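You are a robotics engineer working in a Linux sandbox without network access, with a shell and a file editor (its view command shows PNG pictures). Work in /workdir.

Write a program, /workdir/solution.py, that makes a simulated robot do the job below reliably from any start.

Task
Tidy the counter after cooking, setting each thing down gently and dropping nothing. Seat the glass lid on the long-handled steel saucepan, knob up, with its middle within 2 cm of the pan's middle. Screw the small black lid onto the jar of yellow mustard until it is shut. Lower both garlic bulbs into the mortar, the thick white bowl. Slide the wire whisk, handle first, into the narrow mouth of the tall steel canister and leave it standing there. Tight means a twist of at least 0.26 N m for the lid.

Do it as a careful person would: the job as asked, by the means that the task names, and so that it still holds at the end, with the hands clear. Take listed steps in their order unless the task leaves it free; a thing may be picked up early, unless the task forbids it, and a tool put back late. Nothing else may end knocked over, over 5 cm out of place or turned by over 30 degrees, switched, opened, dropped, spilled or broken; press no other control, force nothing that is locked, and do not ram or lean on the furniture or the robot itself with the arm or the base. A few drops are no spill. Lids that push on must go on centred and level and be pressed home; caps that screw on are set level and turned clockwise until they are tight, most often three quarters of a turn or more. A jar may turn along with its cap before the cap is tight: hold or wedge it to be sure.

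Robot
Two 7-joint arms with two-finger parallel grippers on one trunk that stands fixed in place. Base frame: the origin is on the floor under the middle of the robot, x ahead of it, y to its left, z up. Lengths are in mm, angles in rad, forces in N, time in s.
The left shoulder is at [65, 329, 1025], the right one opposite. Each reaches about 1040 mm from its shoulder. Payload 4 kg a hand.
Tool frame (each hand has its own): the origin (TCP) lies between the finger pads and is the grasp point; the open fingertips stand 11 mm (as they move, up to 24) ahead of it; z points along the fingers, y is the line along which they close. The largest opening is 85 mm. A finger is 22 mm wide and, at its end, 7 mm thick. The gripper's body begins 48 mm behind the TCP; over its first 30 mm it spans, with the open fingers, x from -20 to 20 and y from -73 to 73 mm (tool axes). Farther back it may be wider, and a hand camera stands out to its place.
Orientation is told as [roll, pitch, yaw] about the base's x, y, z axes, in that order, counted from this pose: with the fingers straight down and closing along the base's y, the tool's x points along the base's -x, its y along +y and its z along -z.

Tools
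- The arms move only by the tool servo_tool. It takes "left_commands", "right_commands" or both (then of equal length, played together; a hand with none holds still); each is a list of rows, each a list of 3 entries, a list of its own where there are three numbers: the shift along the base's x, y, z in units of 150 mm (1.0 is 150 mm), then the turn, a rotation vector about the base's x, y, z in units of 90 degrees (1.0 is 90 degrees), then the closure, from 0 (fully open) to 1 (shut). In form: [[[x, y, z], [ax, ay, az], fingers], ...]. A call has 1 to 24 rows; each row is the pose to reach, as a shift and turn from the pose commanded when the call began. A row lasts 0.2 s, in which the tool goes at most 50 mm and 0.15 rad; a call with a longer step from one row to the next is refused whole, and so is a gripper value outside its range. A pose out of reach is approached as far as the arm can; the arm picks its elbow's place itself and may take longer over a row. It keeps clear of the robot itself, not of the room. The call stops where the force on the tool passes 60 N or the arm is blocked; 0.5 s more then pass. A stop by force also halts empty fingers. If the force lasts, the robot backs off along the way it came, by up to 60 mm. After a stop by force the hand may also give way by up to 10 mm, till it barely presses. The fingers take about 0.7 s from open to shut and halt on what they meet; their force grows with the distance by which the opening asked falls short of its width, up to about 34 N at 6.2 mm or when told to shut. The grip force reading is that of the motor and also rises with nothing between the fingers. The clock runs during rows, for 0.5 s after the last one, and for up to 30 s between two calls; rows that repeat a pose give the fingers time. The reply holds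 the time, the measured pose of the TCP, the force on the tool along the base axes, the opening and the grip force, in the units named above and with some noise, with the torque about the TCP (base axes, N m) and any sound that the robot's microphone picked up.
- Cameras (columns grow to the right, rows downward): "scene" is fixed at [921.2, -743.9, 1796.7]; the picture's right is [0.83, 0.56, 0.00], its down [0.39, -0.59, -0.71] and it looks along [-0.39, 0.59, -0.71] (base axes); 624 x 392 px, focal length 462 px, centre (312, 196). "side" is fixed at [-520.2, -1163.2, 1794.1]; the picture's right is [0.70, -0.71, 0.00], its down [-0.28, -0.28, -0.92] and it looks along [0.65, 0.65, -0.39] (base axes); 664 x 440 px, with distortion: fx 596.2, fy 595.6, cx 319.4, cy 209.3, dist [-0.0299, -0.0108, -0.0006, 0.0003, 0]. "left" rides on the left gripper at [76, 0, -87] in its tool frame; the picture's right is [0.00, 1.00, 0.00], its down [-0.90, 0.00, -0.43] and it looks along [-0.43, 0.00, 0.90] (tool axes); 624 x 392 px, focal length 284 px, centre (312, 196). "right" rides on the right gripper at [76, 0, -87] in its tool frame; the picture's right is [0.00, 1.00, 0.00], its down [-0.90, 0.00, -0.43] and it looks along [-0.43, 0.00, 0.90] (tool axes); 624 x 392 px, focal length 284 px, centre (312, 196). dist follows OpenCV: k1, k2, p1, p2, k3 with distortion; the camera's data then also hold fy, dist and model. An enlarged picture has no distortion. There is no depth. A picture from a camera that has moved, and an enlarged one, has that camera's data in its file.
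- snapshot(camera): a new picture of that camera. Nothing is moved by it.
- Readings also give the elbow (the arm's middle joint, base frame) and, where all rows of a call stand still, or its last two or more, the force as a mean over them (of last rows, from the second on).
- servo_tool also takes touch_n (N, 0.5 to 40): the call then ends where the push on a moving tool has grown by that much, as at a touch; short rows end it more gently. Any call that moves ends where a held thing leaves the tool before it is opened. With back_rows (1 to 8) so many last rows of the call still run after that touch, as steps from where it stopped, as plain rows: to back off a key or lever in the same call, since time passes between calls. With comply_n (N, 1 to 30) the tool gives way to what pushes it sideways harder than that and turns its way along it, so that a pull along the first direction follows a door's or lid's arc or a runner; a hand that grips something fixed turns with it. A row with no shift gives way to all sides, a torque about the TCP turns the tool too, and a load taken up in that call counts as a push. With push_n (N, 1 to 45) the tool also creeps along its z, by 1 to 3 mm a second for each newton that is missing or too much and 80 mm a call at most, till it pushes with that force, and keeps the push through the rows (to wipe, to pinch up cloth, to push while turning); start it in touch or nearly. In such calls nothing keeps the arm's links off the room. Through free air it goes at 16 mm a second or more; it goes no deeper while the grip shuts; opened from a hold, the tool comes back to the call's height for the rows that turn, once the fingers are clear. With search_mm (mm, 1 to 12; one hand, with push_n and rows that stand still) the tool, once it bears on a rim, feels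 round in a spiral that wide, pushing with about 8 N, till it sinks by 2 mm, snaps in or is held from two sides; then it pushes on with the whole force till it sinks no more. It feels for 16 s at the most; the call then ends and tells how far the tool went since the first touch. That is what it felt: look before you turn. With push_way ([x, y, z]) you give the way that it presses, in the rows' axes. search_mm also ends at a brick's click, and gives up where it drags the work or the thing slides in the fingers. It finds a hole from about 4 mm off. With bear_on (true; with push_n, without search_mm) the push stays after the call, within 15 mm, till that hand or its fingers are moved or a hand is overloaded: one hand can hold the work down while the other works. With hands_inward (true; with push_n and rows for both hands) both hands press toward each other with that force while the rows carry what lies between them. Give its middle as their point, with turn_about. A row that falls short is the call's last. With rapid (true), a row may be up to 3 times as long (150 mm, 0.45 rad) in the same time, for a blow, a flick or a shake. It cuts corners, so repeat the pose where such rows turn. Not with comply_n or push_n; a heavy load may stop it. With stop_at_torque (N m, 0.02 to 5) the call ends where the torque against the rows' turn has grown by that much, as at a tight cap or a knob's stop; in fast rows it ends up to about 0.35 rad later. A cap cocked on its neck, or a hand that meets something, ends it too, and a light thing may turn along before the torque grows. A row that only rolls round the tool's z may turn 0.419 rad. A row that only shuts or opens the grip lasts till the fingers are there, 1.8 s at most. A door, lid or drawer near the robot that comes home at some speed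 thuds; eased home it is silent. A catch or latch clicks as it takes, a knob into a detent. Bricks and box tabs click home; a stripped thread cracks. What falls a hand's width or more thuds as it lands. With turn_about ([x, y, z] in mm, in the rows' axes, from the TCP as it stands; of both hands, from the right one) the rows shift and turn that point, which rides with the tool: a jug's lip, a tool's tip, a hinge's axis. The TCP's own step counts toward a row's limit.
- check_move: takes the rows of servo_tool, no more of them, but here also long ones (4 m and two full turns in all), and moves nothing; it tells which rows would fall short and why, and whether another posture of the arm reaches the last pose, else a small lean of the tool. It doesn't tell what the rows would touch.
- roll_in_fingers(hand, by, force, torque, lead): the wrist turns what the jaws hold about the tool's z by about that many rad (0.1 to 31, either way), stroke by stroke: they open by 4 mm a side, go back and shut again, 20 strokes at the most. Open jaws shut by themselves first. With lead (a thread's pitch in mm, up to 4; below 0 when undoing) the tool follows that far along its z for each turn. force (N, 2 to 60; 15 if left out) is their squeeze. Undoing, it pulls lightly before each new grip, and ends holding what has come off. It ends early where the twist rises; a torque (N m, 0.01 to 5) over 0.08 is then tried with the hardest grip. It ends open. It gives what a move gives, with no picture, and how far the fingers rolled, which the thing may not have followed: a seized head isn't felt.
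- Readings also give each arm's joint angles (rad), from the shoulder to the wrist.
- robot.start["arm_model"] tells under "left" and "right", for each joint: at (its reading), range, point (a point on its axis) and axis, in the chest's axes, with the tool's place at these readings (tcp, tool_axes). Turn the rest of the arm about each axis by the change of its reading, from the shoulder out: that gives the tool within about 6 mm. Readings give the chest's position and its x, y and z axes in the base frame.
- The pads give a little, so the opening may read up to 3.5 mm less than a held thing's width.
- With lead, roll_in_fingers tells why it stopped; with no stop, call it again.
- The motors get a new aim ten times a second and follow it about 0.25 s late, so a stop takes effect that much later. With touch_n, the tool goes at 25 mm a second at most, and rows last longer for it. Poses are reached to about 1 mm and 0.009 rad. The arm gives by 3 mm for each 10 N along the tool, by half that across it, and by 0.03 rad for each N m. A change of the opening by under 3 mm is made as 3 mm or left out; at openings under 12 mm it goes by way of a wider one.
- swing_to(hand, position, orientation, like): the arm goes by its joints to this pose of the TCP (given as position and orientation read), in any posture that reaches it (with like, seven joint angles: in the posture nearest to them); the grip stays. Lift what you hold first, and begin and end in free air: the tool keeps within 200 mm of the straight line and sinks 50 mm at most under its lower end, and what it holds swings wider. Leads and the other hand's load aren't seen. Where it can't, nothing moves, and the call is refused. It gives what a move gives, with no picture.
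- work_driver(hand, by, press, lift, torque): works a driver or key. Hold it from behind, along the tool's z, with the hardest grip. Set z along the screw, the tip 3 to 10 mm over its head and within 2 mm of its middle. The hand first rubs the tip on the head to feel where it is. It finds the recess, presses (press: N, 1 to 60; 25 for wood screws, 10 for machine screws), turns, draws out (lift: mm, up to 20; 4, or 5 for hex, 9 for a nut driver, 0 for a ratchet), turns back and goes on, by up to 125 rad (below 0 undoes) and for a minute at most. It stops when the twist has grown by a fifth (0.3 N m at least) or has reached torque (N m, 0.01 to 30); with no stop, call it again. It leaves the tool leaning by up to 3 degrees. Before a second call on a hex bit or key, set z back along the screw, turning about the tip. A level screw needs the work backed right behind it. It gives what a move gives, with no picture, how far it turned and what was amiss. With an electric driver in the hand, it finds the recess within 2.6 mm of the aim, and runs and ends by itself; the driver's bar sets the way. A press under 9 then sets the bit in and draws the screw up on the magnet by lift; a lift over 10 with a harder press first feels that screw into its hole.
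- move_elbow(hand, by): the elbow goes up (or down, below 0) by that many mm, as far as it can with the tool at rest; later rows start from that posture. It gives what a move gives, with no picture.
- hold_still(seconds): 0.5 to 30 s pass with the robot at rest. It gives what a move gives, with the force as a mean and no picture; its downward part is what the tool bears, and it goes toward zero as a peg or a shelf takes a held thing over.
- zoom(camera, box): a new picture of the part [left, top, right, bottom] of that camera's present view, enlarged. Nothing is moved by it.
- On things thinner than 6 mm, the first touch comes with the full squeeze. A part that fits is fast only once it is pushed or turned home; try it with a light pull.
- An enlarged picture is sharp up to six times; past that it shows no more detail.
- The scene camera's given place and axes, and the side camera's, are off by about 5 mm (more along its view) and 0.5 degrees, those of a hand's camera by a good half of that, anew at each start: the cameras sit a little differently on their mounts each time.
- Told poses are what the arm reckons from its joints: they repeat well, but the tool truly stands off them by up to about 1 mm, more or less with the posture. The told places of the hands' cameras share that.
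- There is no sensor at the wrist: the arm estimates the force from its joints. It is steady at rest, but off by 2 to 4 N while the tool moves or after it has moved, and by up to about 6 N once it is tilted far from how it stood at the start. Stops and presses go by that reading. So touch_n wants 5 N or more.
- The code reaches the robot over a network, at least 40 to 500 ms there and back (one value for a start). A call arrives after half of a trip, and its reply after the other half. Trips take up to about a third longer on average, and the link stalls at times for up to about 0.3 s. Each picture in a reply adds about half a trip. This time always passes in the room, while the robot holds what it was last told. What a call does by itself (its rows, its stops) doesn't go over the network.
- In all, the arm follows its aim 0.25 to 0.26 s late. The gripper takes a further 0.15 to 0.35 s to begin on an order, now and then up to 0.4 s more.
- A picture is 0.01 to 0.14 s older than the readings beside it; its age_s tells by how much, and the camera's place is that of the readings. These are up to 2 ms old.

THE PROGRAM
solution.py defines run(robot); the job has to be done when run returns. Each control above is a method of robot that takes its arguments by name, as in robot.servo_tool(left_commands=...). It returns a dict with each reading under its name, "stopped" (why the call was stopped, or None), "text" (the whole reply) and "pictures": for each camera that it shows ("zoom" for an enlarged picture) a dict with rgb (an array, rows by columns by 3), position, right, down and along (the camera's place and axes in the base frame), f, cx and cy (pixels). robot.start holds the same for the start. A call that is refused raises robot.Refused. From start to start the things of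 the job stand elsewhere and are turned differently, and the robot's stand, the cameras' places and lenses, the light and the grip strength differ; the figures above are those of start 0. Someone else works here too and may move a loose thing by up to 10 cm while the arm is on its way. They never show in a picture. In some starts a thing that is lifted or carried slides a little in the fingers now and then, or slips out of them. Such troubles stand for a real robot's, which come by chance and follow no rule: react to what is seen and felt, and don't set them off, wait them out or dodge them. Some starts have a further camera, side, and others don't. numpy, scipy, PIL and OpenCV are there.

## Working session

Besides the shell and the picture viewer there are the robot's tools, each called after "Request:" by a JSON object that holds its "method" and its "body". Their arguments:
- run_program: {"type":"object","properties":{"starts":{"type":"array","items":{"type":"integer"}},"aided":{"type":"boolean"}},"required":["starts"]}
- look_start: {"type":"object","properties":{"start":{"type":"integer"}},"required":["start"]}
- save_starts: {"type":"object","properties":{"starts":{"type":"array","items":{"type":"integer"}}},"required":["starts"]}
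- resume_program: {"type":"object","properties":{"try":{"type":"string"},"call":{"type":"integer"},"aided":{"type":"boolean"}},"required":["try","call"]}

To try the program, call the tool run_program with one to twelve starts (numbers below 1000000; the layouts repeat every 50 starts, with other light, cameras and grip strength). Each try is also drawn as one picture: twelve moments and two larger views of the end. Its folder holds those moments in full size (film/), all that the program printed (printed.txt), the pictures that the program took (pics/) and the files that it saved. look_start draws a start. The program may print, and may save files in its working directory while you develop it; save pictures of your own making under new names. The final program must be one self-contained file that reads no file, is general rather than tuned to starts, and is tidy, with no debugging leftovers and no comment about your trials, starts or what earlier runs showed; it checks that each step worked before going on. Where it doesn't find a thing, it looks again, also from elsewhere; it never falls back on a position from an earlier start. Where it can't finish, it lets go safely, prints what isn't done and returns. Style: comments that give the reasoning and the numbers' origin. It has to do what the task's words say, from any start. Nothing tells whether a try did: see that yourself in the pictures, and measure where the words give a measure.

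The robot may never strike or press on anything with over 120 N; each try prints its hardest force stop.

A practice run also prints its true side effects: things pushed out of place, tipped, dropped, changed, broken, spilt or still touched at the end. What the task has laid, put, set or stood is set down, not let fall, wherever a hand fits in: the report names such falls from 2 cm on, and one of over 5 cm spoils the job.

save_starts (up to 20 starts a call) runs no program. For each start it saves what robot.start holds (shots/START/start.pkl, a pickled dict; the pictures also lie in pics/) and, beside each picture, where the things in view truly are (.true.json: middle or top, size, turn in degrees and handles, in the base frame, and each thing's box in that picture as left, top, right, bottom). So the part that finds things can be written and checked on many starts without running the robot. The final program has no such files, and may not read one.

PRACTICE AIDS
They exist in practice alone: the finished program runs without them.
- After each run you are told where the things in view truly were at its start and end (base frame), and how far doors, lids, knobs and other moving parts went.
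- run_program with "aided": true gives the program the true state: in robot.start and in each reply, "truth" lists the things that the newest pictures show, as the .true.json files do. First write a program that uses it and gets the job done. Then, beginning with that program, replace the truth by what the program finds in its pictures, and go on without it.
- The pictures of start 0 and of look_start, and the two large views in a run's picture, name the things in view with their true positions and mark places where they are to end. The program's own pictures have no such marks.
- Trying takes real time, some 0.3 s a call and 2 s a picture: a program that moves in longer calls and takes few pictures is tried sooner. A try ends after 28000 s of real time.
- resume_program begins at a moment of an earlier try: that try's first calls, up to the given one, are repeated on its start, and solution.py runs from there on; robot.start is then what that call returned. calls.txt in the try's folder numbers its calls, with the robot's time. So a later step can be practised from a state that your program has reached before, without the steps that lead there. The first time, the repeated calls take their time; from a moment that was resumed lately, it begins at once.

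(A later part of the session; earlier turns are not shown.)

View /tmp/m2.png

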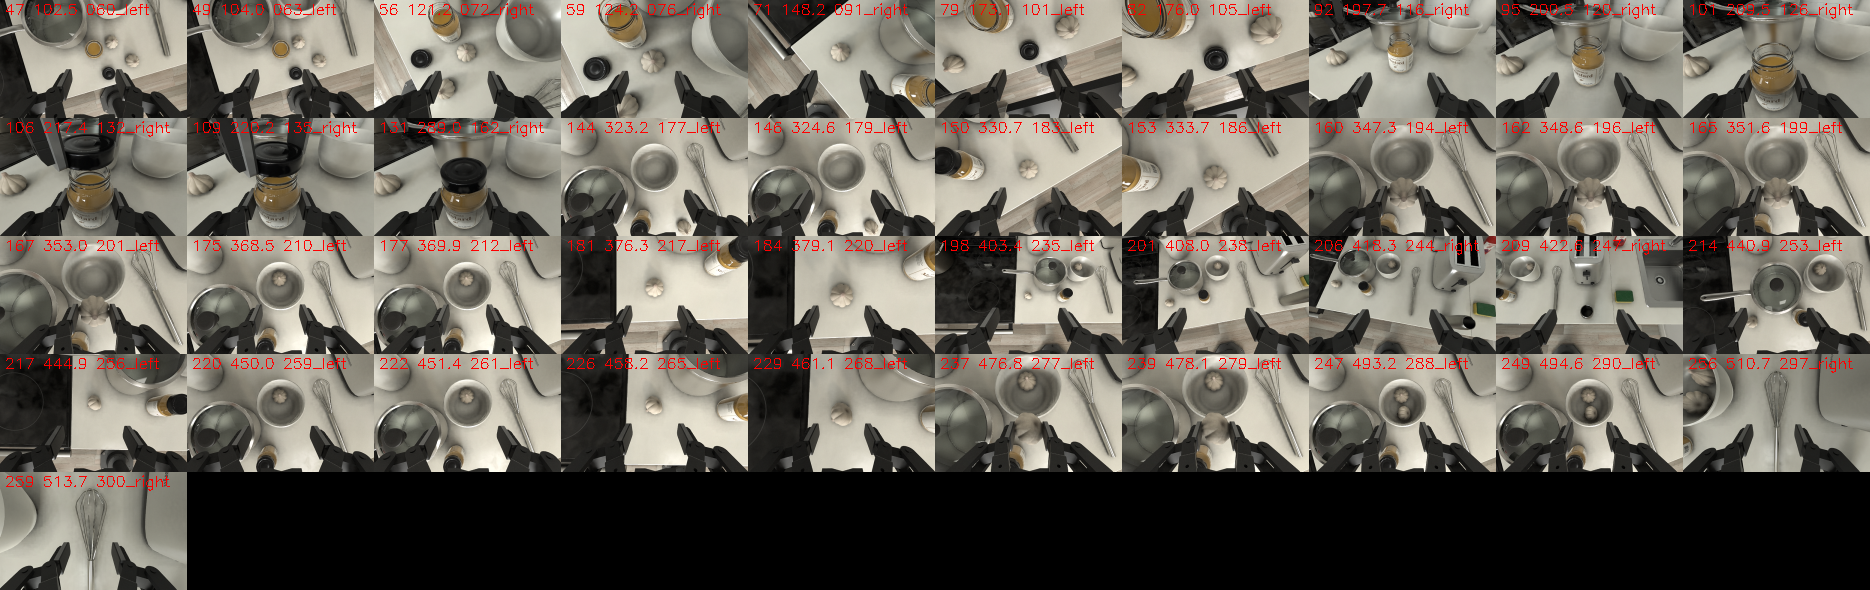

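View /tmp/m1.png

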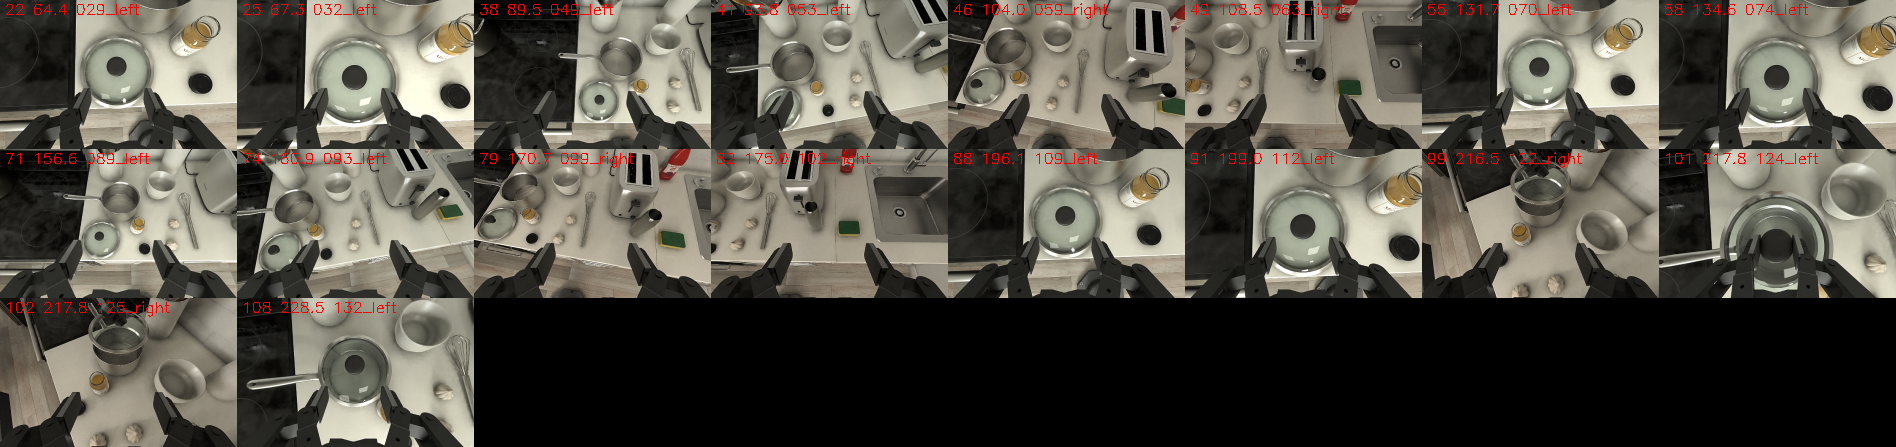

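```bash
cd /workdir && grep -n "^def \|^class \|    def " solution.py | sed -n 1,140p; grep -n -i "attempt\|TRIES" solution.py | head -30
```

```text
36:def turn(axis, degrees):
44:def attitude(azimuth, tilt, lean=0.0):
53:def pose_at(point, azimuth, tilt, lean=0.0, held=(0, 0, 0)):
58:def plumb(point, azimuth, held):
64:def shifted(pose, shift):
68:def backed(pose, distance):
72:def in_room(points, pose):
76:def in_tool(points, pose):
80:def heading(degrees):
84:def bearing(vector):
88:def unit(vector):
92:def apart(a, b):
97:def above(place, height):
102:def spokes(count):
108:def grid(*axes):
112:def box_points(low, high, spacing=9.0):
119:def tube_points(start, end, radius, spacing=20.0):
128:def fingertip(opening):
133:def hand_parts(opening):
155:def sample(image, pixels):
163:class View:
166:    def __init__(self, picture, hidden=(), fix=(0, 0, 0, 0)):
192:    def pixels(self, points):
196:    def upright(self, feet, axes):
204:    def sight(self, points):
208:    def slopes(self, blur):
219:    def stuff(self, name):
234:def pooled(readings):
240:def edges(view, points, outward, slack, faint, sign):
260:def share(views, points, name):
266:def rim(views, centres, radius, slack, faint, sign=0):
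272:def drum(views, places, radius, height, slack, faint):
281:def disc(views, centres, radius, name):
286:def climb(score, guess, steps, finest):
303:def like_cap_outline(views, places, slack):
308:def like_cap(views, places, slack):
312:def like_band(views, places, slack):
317:def like_lid(views, places, slack):
324:def like_pan(views, places, slack):
331:def like_mortar(views, places, slack):
340:def like_canister(views, places, slack):
345:def like_jar(views, places, slack):
355:def like_garlic(views, places, slack):
363:def like_toaster(views, places, slack):
372:def like_handle(views, places, slack):
383:def lying(places):
398:def along_whisk(views, butts, ways, profile, slack, faint, sign):
410:def like_whisk(views, places, slack):
417:def whisk_slide(views, pose, held):
421:    def score(rows, _):
433:def whisk_guesses(views, low, high):
448:def hanging(model, views, pose, held):
452:    def slid(rows):
457:    def score(rows, step):
469:def front_edge(views):
477:def camera_fix(picture, opening):
490:    def finger(fixes, slack, side):
511:    def score(tried, slack):
520:class Trouble(Exception):
524:def eased(*poses, speed=40.0):
535:class Arm:
539:    def __init__(self, robot, readings, name, side):
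549:    def call(self, control, **arguments):
557:    def reading(self, name):
561:    def opening(self):
565:    def pose(self):
571:    def wound_up(self):
576:    def parts(self):
582:    def reaches(self, pose):
592:    def within_reach(self, pose):
598:    def play(self, poses, **guard):
612:    def follow(self, poses):
617:    def move(self, goal, speed=30.0):
620:    def creep(self, goal, step=2.0, force=6.0):
629:    def feel(self, goal, expected, step=2.0):
645:    def open_to(self, opening):
649:    def swing(self, pose, wrist=1.2):
667:def best_first(fits):
671:class Thing:
676:    def __init__(self, name, model, *shape):
682:    def posts(self, place):
688:    def stance(self, place):
692:    def outline(self, place):
697:    def guesses(self, views, low, high):
700:    def refine(self, views, guess):
706:    def search(self, views, low, high, count):
718:class Whisk(Thing):
721:    def posts(self, place):
728:    def stance(self, place):
731:    def guesses(self, views, low, high):
736:    def refine(self, views, guess):
740:    def search(self, views, low, high, count):
745:class Toaster(Thing):
746:    def posts(self, place):
753:def gap(points, posts):
762:def headroom(points, posts, margin):
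769:class Kitchen:
772:    def __init__(self, robot):
791:    def posts(self, *without):
795:    def forget(self, *stowed):
798:    def possible(self, thing, place):
806:    def pictures(self, *arms):
810:    def hidden(self, loads=True):
813:    def views(self, *arms, loads=True):
816:    def look(self, arm, at, loads):
825:    def track(self, thing, views, thorough):
839:    def has_moved(self, thing, arm, by=7.0, loads=True):
850:    def survey(self, attempt):
880:    def calibrate(self, arm, shots):
890:    def need(self, *things):
895:    def inspect(self, thing):
909:    def weigh_up(self, arm, model, views):
918:    def lifted(self, arm, pose, margin):
923:    def travel(self, arm, goal):
942:    def park(self, arm):
952:    def best_grip(self, thing, options, opening, least=2):
968:    def grip(self, thing, options, opening, width):
970:        def aimed_anew():
1001:    def pick(self, thing, options, opening, width):
1012:    def set_down(self, arm, pose):
1017:    def release(self, arm, by, away):
1023:    def let_go(self, arm):
1043:def grips(arm, point, ahead, tilts, best_tilt, cost=0.0):
1051:def viewpoint(arm, target, direction, distance, height):
1060:def covered(cover, rise):
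1065:def either(*models):
1069:def seat_glass_lid(kitchen):
1076:    def over_pan(height, held):
1079:    def options(place):
1111:def garlic_grips(kitchen, destination):
1113:    def options(place):
1125:def jar_hold(place, azimuth):
1129:def plan_hold(kitchen, loose):
1163:def shift_bulb(kitchen, bulb, way):
1167:    def merit(spot):    # the fingers need 55 round the bulb's middle
1185:def whisk_grip(place, station, tilt, lean=0.0):
1192:def shift_whisk(kitchen, way):
1197:    def options(place):    # with less tilt, the wires would be out of the picture
1201:    def laying(place):
1204:    def merit(place):
850:    def survey(self, attempt):
851:        """Find all things from four places above the counter, other ones at each attempt."""
852:        x, tilt, aside = ((520, 45, 0), (570, 42, 60), (480, 49, -50))[attempt % 3]
1072:    if lid.place is None:    # a failed attempt may have left it on the pan
1306:    # purpose. Then the spiral of a sunflower's seeds tries the nearest places first, packed so
1462:        """Tries the last 50 to the mouth and the way down; comes back if anything is amiss."""
1484:    for attempt in range(6):
1490:        for direction in np.array([-34, -58, -82]) + 6 * (attempt % 3 - 1) * (attempt > 0):
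1515:TRIES = 8    # a thing may slip out of the fingers several times in a row
1529:        for _ in range(TRIES):
```

```bash
cd /workdir && sed -n 1,35p solution.py; sed -n 966,1110p solution.py; sed -n 1510,1545p solution.py; grep -n "open(\|pickle\|imwrite\|truth\|import " solution.py
```

```text
"""Tidy the counter: glass lid on the pan, cap on the jar, garlic in the mortar, whisk in the canister.

The things are found by matching their measured outlines to the pictures of the two hand cameras.
Each is looked at again just before the hand commits to it, and each step is checked afterwards.
Lengths are in mm and angles in degrees, unless a name or a comment says otherwise.
"""
import contextlib
import copy

import cv2
import numpy as np
from scipy.signal import find_peaks
from scipy.spatial.transform import Rotation

# Sizes, measured on the things themselves; heights count from the counter's top.
COUNTER = 915.0
LID_RADIUS, KNOB_RADIUS, KNOB_HEIGHT = 90.0, 20.3, 52.0
PAN_RADIUS, PAN_HEIGHT = 89.0, 97.0
LID_RISE = 86.0                  # the seated glass lid lies this far above the counter
JAR_RADIUS, JAR_HEIGHT = 30.0, 86.0
CAP_RADIUS, CAP_HEIGHT = 25.5, 13.0
CAP_RISE = 79.0                  # the black lid lies this far up on the jar's neck ...
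THREAD, PITCH = 3.5, 4.0         # ... and goes down by this much, and so much a turn
GARLIC_RADIUS, GARLIC_MIDDLE = 24.0, 19.0
MORTAR_RADIUS, MORTAR_BORE, MORTAR_HEIGHT, MORTAR_FLOOR = 70.0, 61.0, 91.0, 30.0
CANISTER_RADIUS, CANISTER_HEIGHT, MOUTH_RADIUS = 29.0, 180.0, 20.4
WHISK_LENGTH, HANDLE_LENGTH, HANDLE_RADIUS = 294.0, 161.0, 9.0
TOASTER_HEIGHT = 190.0

X, Y, Z = np.eye(3)
CAMERA = np.array([76.0, 0.0, -87.0])    # in the tool frame


# ---------------------------------------------------------------- geometry

        return choice

    def grip(self, thing, options, opening, width):
        """Close a hand on a thing and tell which. options gives the ways to grip it at a place."""
        def aimed_anew():
            changes = [(np.abs(other - pose)[3:].sum(), by, other) for _, by, other in options(thing.place)]
            slight = [(change, by, other) for change, by, other in changes if by is arm and change < 18]
            return self.best_grip(thing, slight, opening)[1]

        self.need(thing)
        for tolerance in range(7, 25, 3):    # it grows, for the two looks may disagree about a thing at rest
            arm, pose = self.best_grip(thing, options(thing.place), opening)
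            self.travel(arm, backed(pose, 100))
            arm.open_to(opening)
            if self.has_moved(thing, arm, by=tolerance + 3):
                continue
            pose = aimed_anew()
            arm.move(backed(pose, 50))
            if self.has_moved(thing, arm, by=tolerance):
                arm.move(backed(pose, 100))
                continue
            pose = aimed_anew()
            arm.move(backed(pose, 35))
            if arm.feel(pose, 3, step=4) > 4:
                arm.move(backed(pose, 100))
                raise Trouble(f"the hand met something on its way to the {thing.name}")
            arm.open_to(0)
            if abs(arm.opening - width) > 8:
                arm.open_to(opening)
                arm.move(backed(pose, 100))
                raise Trouble(f"the fingers did not close on the {thing.name}")
            arm.engaged = True
            return arm
        raise Trouble(f"the {thing.name} does not stay in its place")

    def pick(self, thing, options, opening, width):
        """Grip a thing and lift it clear of the counter; tells with which arm."""
        arm = self.grip(thing, options, opening, width)
        foot, axis = thing.stance(thing.place)
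        pose = arm.taken_at = arm.pose
        # The closing fingers have pushed it into their middle.
        arm.held = in_tool(foot, pose) * [1, 0, 1], axis @ attitude(*pose[3:])
        arm.load, thing.place = in_tool(thing.outline(thing.place), pose), None
        arm.move(shifted(pose, 20 * Z), speed=10)
        return arm

    def set_down(self, arm, pose):
        """Lower the load from above a pose at which it should just rest; tells how much higher it did."""
        arm.move(shifted(pose, 22 * Z))
        return arm.feel(shifted(pose, -12 * Z), 17) - 12

    def release(self, arm, by, away):
        """Open the fingers by so much, and withdraw by this shift."""
        arm.open_to(arm.opening + by)
        arm.load, arm.taken_at, arm.engaged = np.empty((0, 3)), None, False
        arm.move(arm.within_reach(shifted(arm.pose, away)))

    def let_go(self, arm):
        """Whatever the hand was doing: put back what it carries, open it and take it out of the way."""
        arm.call("hold_still", seconds=0.5)
        if arm.taken_at is not None and arm.opening > 10:
            with contextlib.suppress(Trouble):    # this first frees it from whatever it may touch
                arm.move(arm.within_reach(shifted(arm.pose, 15 * Z)))
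            with contextlib.suppress(Trouble):
                self.travel(arm, shifted(arm.taken_at, 40 * Z))
            with contextlib.suppress(Trouble):
                arm.feel(shifted(arm.pose, (arm.taken_at[2] - 12 - arm.pose[2]) * Z), 17)
        with contextlib.suppress(Trouble):
            if arm.closure == 1:
                self.release(arm, 16, (backed(arm.pose, 50) - arm.pose)[:3])
        arm.load, arm.taken_at, arm.engaged = np.empty((0, 3)), None, False
        with contextlib.suppress(Trouble):
            self.park(arm)


# ---------------------------------------------------------------- the steps

def grips(arm, point, ahead, tilts, best_tilt, cost=0.0):
    """Ways to grip a round thing, as (cost, arm, pose); the cost is in mm of room given up for it."""
    straight = bearing(point - arm.shoulder)
    return [(cost + 0.05 * abs(aside) + 0.12 * abs(tilt - best_tilt), arm,
             pose_at(point, straight + aside, tilt, held=ahead * Z))
            for aside in range(-100, 101, 10) for tilt in tilts]


def viewpoint(arm, target, direction, distance, height):
    """A pose that has the camera look at a target toward about this direction."""
    camera = target - distance * heading(direction) + height * Z
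    # The picture is wide enough for the hand to point past the target.
    poses = [pose_at(camera, direction + np.clip(bearing(camera - arm.shoulder) - direction, -aside, aside), 52,
                     held=CAMERA) for aside in (0, 10, 20, 30)]
    return next((pose for pose in poses if arm.reaches(pose)), arm.within_reach(poses[-1]))


def covered(cover, rise):
    """The model for a vessel that has its cover on."""
    return lambda views, places, slack: cover(views, above(places, rise), slack)


def either(*models):
    return lambda *arguments: np.max([model(*arguments) for model in models], 0)


def seat_glass_lid(kitchen):
    lid, pan, left, right = kitchen.lid, kitchen.pan, kitchen.left, kitchen.right
    kitchen.need(pan)
    if lid.place is None:    # a failed attempt may have left it on the pan
        lid.place = above(pan.place, LID_RISE)
        kitchen.inspect(lid)

    def over_pan(height, held):
        return plumb(above(pan.place, LID_RISE + height), bearing(pan.place - left.shoulder), held)

    def options(place):
        # The lid stays level only if the tilt is kept, so that has to reach the pan too, with some
        # to spare. Past 46 the pads' corners would meet the glass.
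        tilts = [tilt for tilt in range(30, 46, 4)
                 if left.reaches(shifted(over_pan(130, (12 * Z, Z @ attitude(0, tilt))), 50 * X))]
        return grips(left, above(place, KNOB_HEIGHT), 12, tilts + [46], 34)

    kitchen.pick(lid, options, 66, 2 * KNOB_RADIUS)
    # The lid hides the pan from the hand that carries it, so the other hand watches from the side.
    for _ in range(5):
        right.engaged = False
        kitchen.travel(left, left.within_reach(over_pan(60, left.held)))
        kitchen.travel(right, viewpoint(right, pan.place, 60, 260, 380))
        right.engaged = True
        if not kitchen.has_moved(pan, right):
            break
    else:
        raise Trouble("the saucepan does not stay in its place")
    pan.model = either(like_pan, covered(like_lid, LID_RISE))
    kitchen.weigh_up(left, like_band, kitchen.views(left, right, loads=False))
    if not -10 < kitchen.set_down(left, over_pan(0, left.held)) < 18:
        raise Trouble("the glass lid did not come to rest on the saucepan")
    kitchen.release(left, 25, (backed(left.pose, 100) - left.pose)[:3])
    score, place = lid.refine(kitchen.views(left), above(pan.place, LID_RISE))
    right.engaged = False
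    if score < SURE or apart(place, pan.place) > 10:    # half of what the task allows
        raise Trouble("the glass lid is not seated")
    kitchen.forget(lid)
    pan.model = covered(like_lid, LID_RISE)
    pan.shape += [(radius, LID_RISE + height, bore) for radius, height, bore in lid.shape]


        kitchen.canister.shape = shape
        raise Trouble("the whisk is not seen in the canister")
    kitchen.right.engaged = False


TRIES = 8    # a thing may slip out of the fingers several times in a row
STEPS = ((seat_glass_lid, "the glass lid is not on the saucepan"),
         (close_jar, "the mustard jar is not shut"),
         (stow_garlic, "the garlic is not all in the mortar"),
         (sheathe_whisk, "the whisk does not stand in the canister"))


def run(robot):
    kitchen, surveys, undone = Kitchen(robot), 0, []
    for arm in kitchen.arms:    # the starting posture is close to a joint's limit
        with contextlib.suppress(Trouble):
            arm.swing(arm.home)
    fresh = False
    for step, failure in STEPS:
        for _ in range(TRIES):
            try:
                if not fresh:
                    kitchen.survey(surveys)
                    surveys, fresh = surveys + 1, True
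                step(kitchen)
                break
            except Trouble as trouble:
                print(f"Trying again: {trouble}.")
                fresh = False
                for arm in kitchen.arms:
                    kitchen.let_go(arm)
        else:
            undone.append(failure)
    for arm in kitchen.arms:
        kitchen.let_go(arm)
    print("Not done: " + "; ".join(undone) + "." if undone else "All done.")
7:import contextlib
8:import copy
10:import cv2
11:import numpy as np
12:from scipy.signal import find_peaks
13:from scipy.spatial.transform import Rotation
```

```bash
cd /workdir && for d in runs/031_* runs/032_* runs/033_*; do cmp -s $d/solution.py solution.py && v=final || v=other; echo "== $d ($v)"; cut -c1-170 $d/printed.txt; done
```

```text
== runs/031_start45 (final)
All done.
== runs/031_start95 (final)
All done.
== runs/032_start45 (other)
whisk [672.3262611  -31.47104127 915.          12.9       ] 0.5769275274378509
== runs/033_start110 (final)
All done.
== runs/033_start111 (final)
All done.
== runs/033_start112 (final)
Trying again: the left hand did not get there: stopped in row 6 (left hand): the held thing left the tool; the commanded pose is now the measured one.
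Trying again: the left hand did not get there: stopped in row 6 (left hand): the held thing left the tool; the commanded pose is now the measured one.
All done.
== runs/033_start113 (final)
All done.
== runs/033_start114 (final)
All done.
== runs/033_start115 (final)
All done.
== runs/033_start116 (final)
All done.
== runs/033_start117 (final)
All done.
== runs/033_start118 (final)
All done.
== runs/033_start119 (final)
All done.
== runs/033_start120 (final)
All done.
== runs/033_start121 (final)
Trying again: the left hand did not get there: stopped in row 10 (left hand): the held thing left the tool; the commanded pose is now the measured one.
All done.
```

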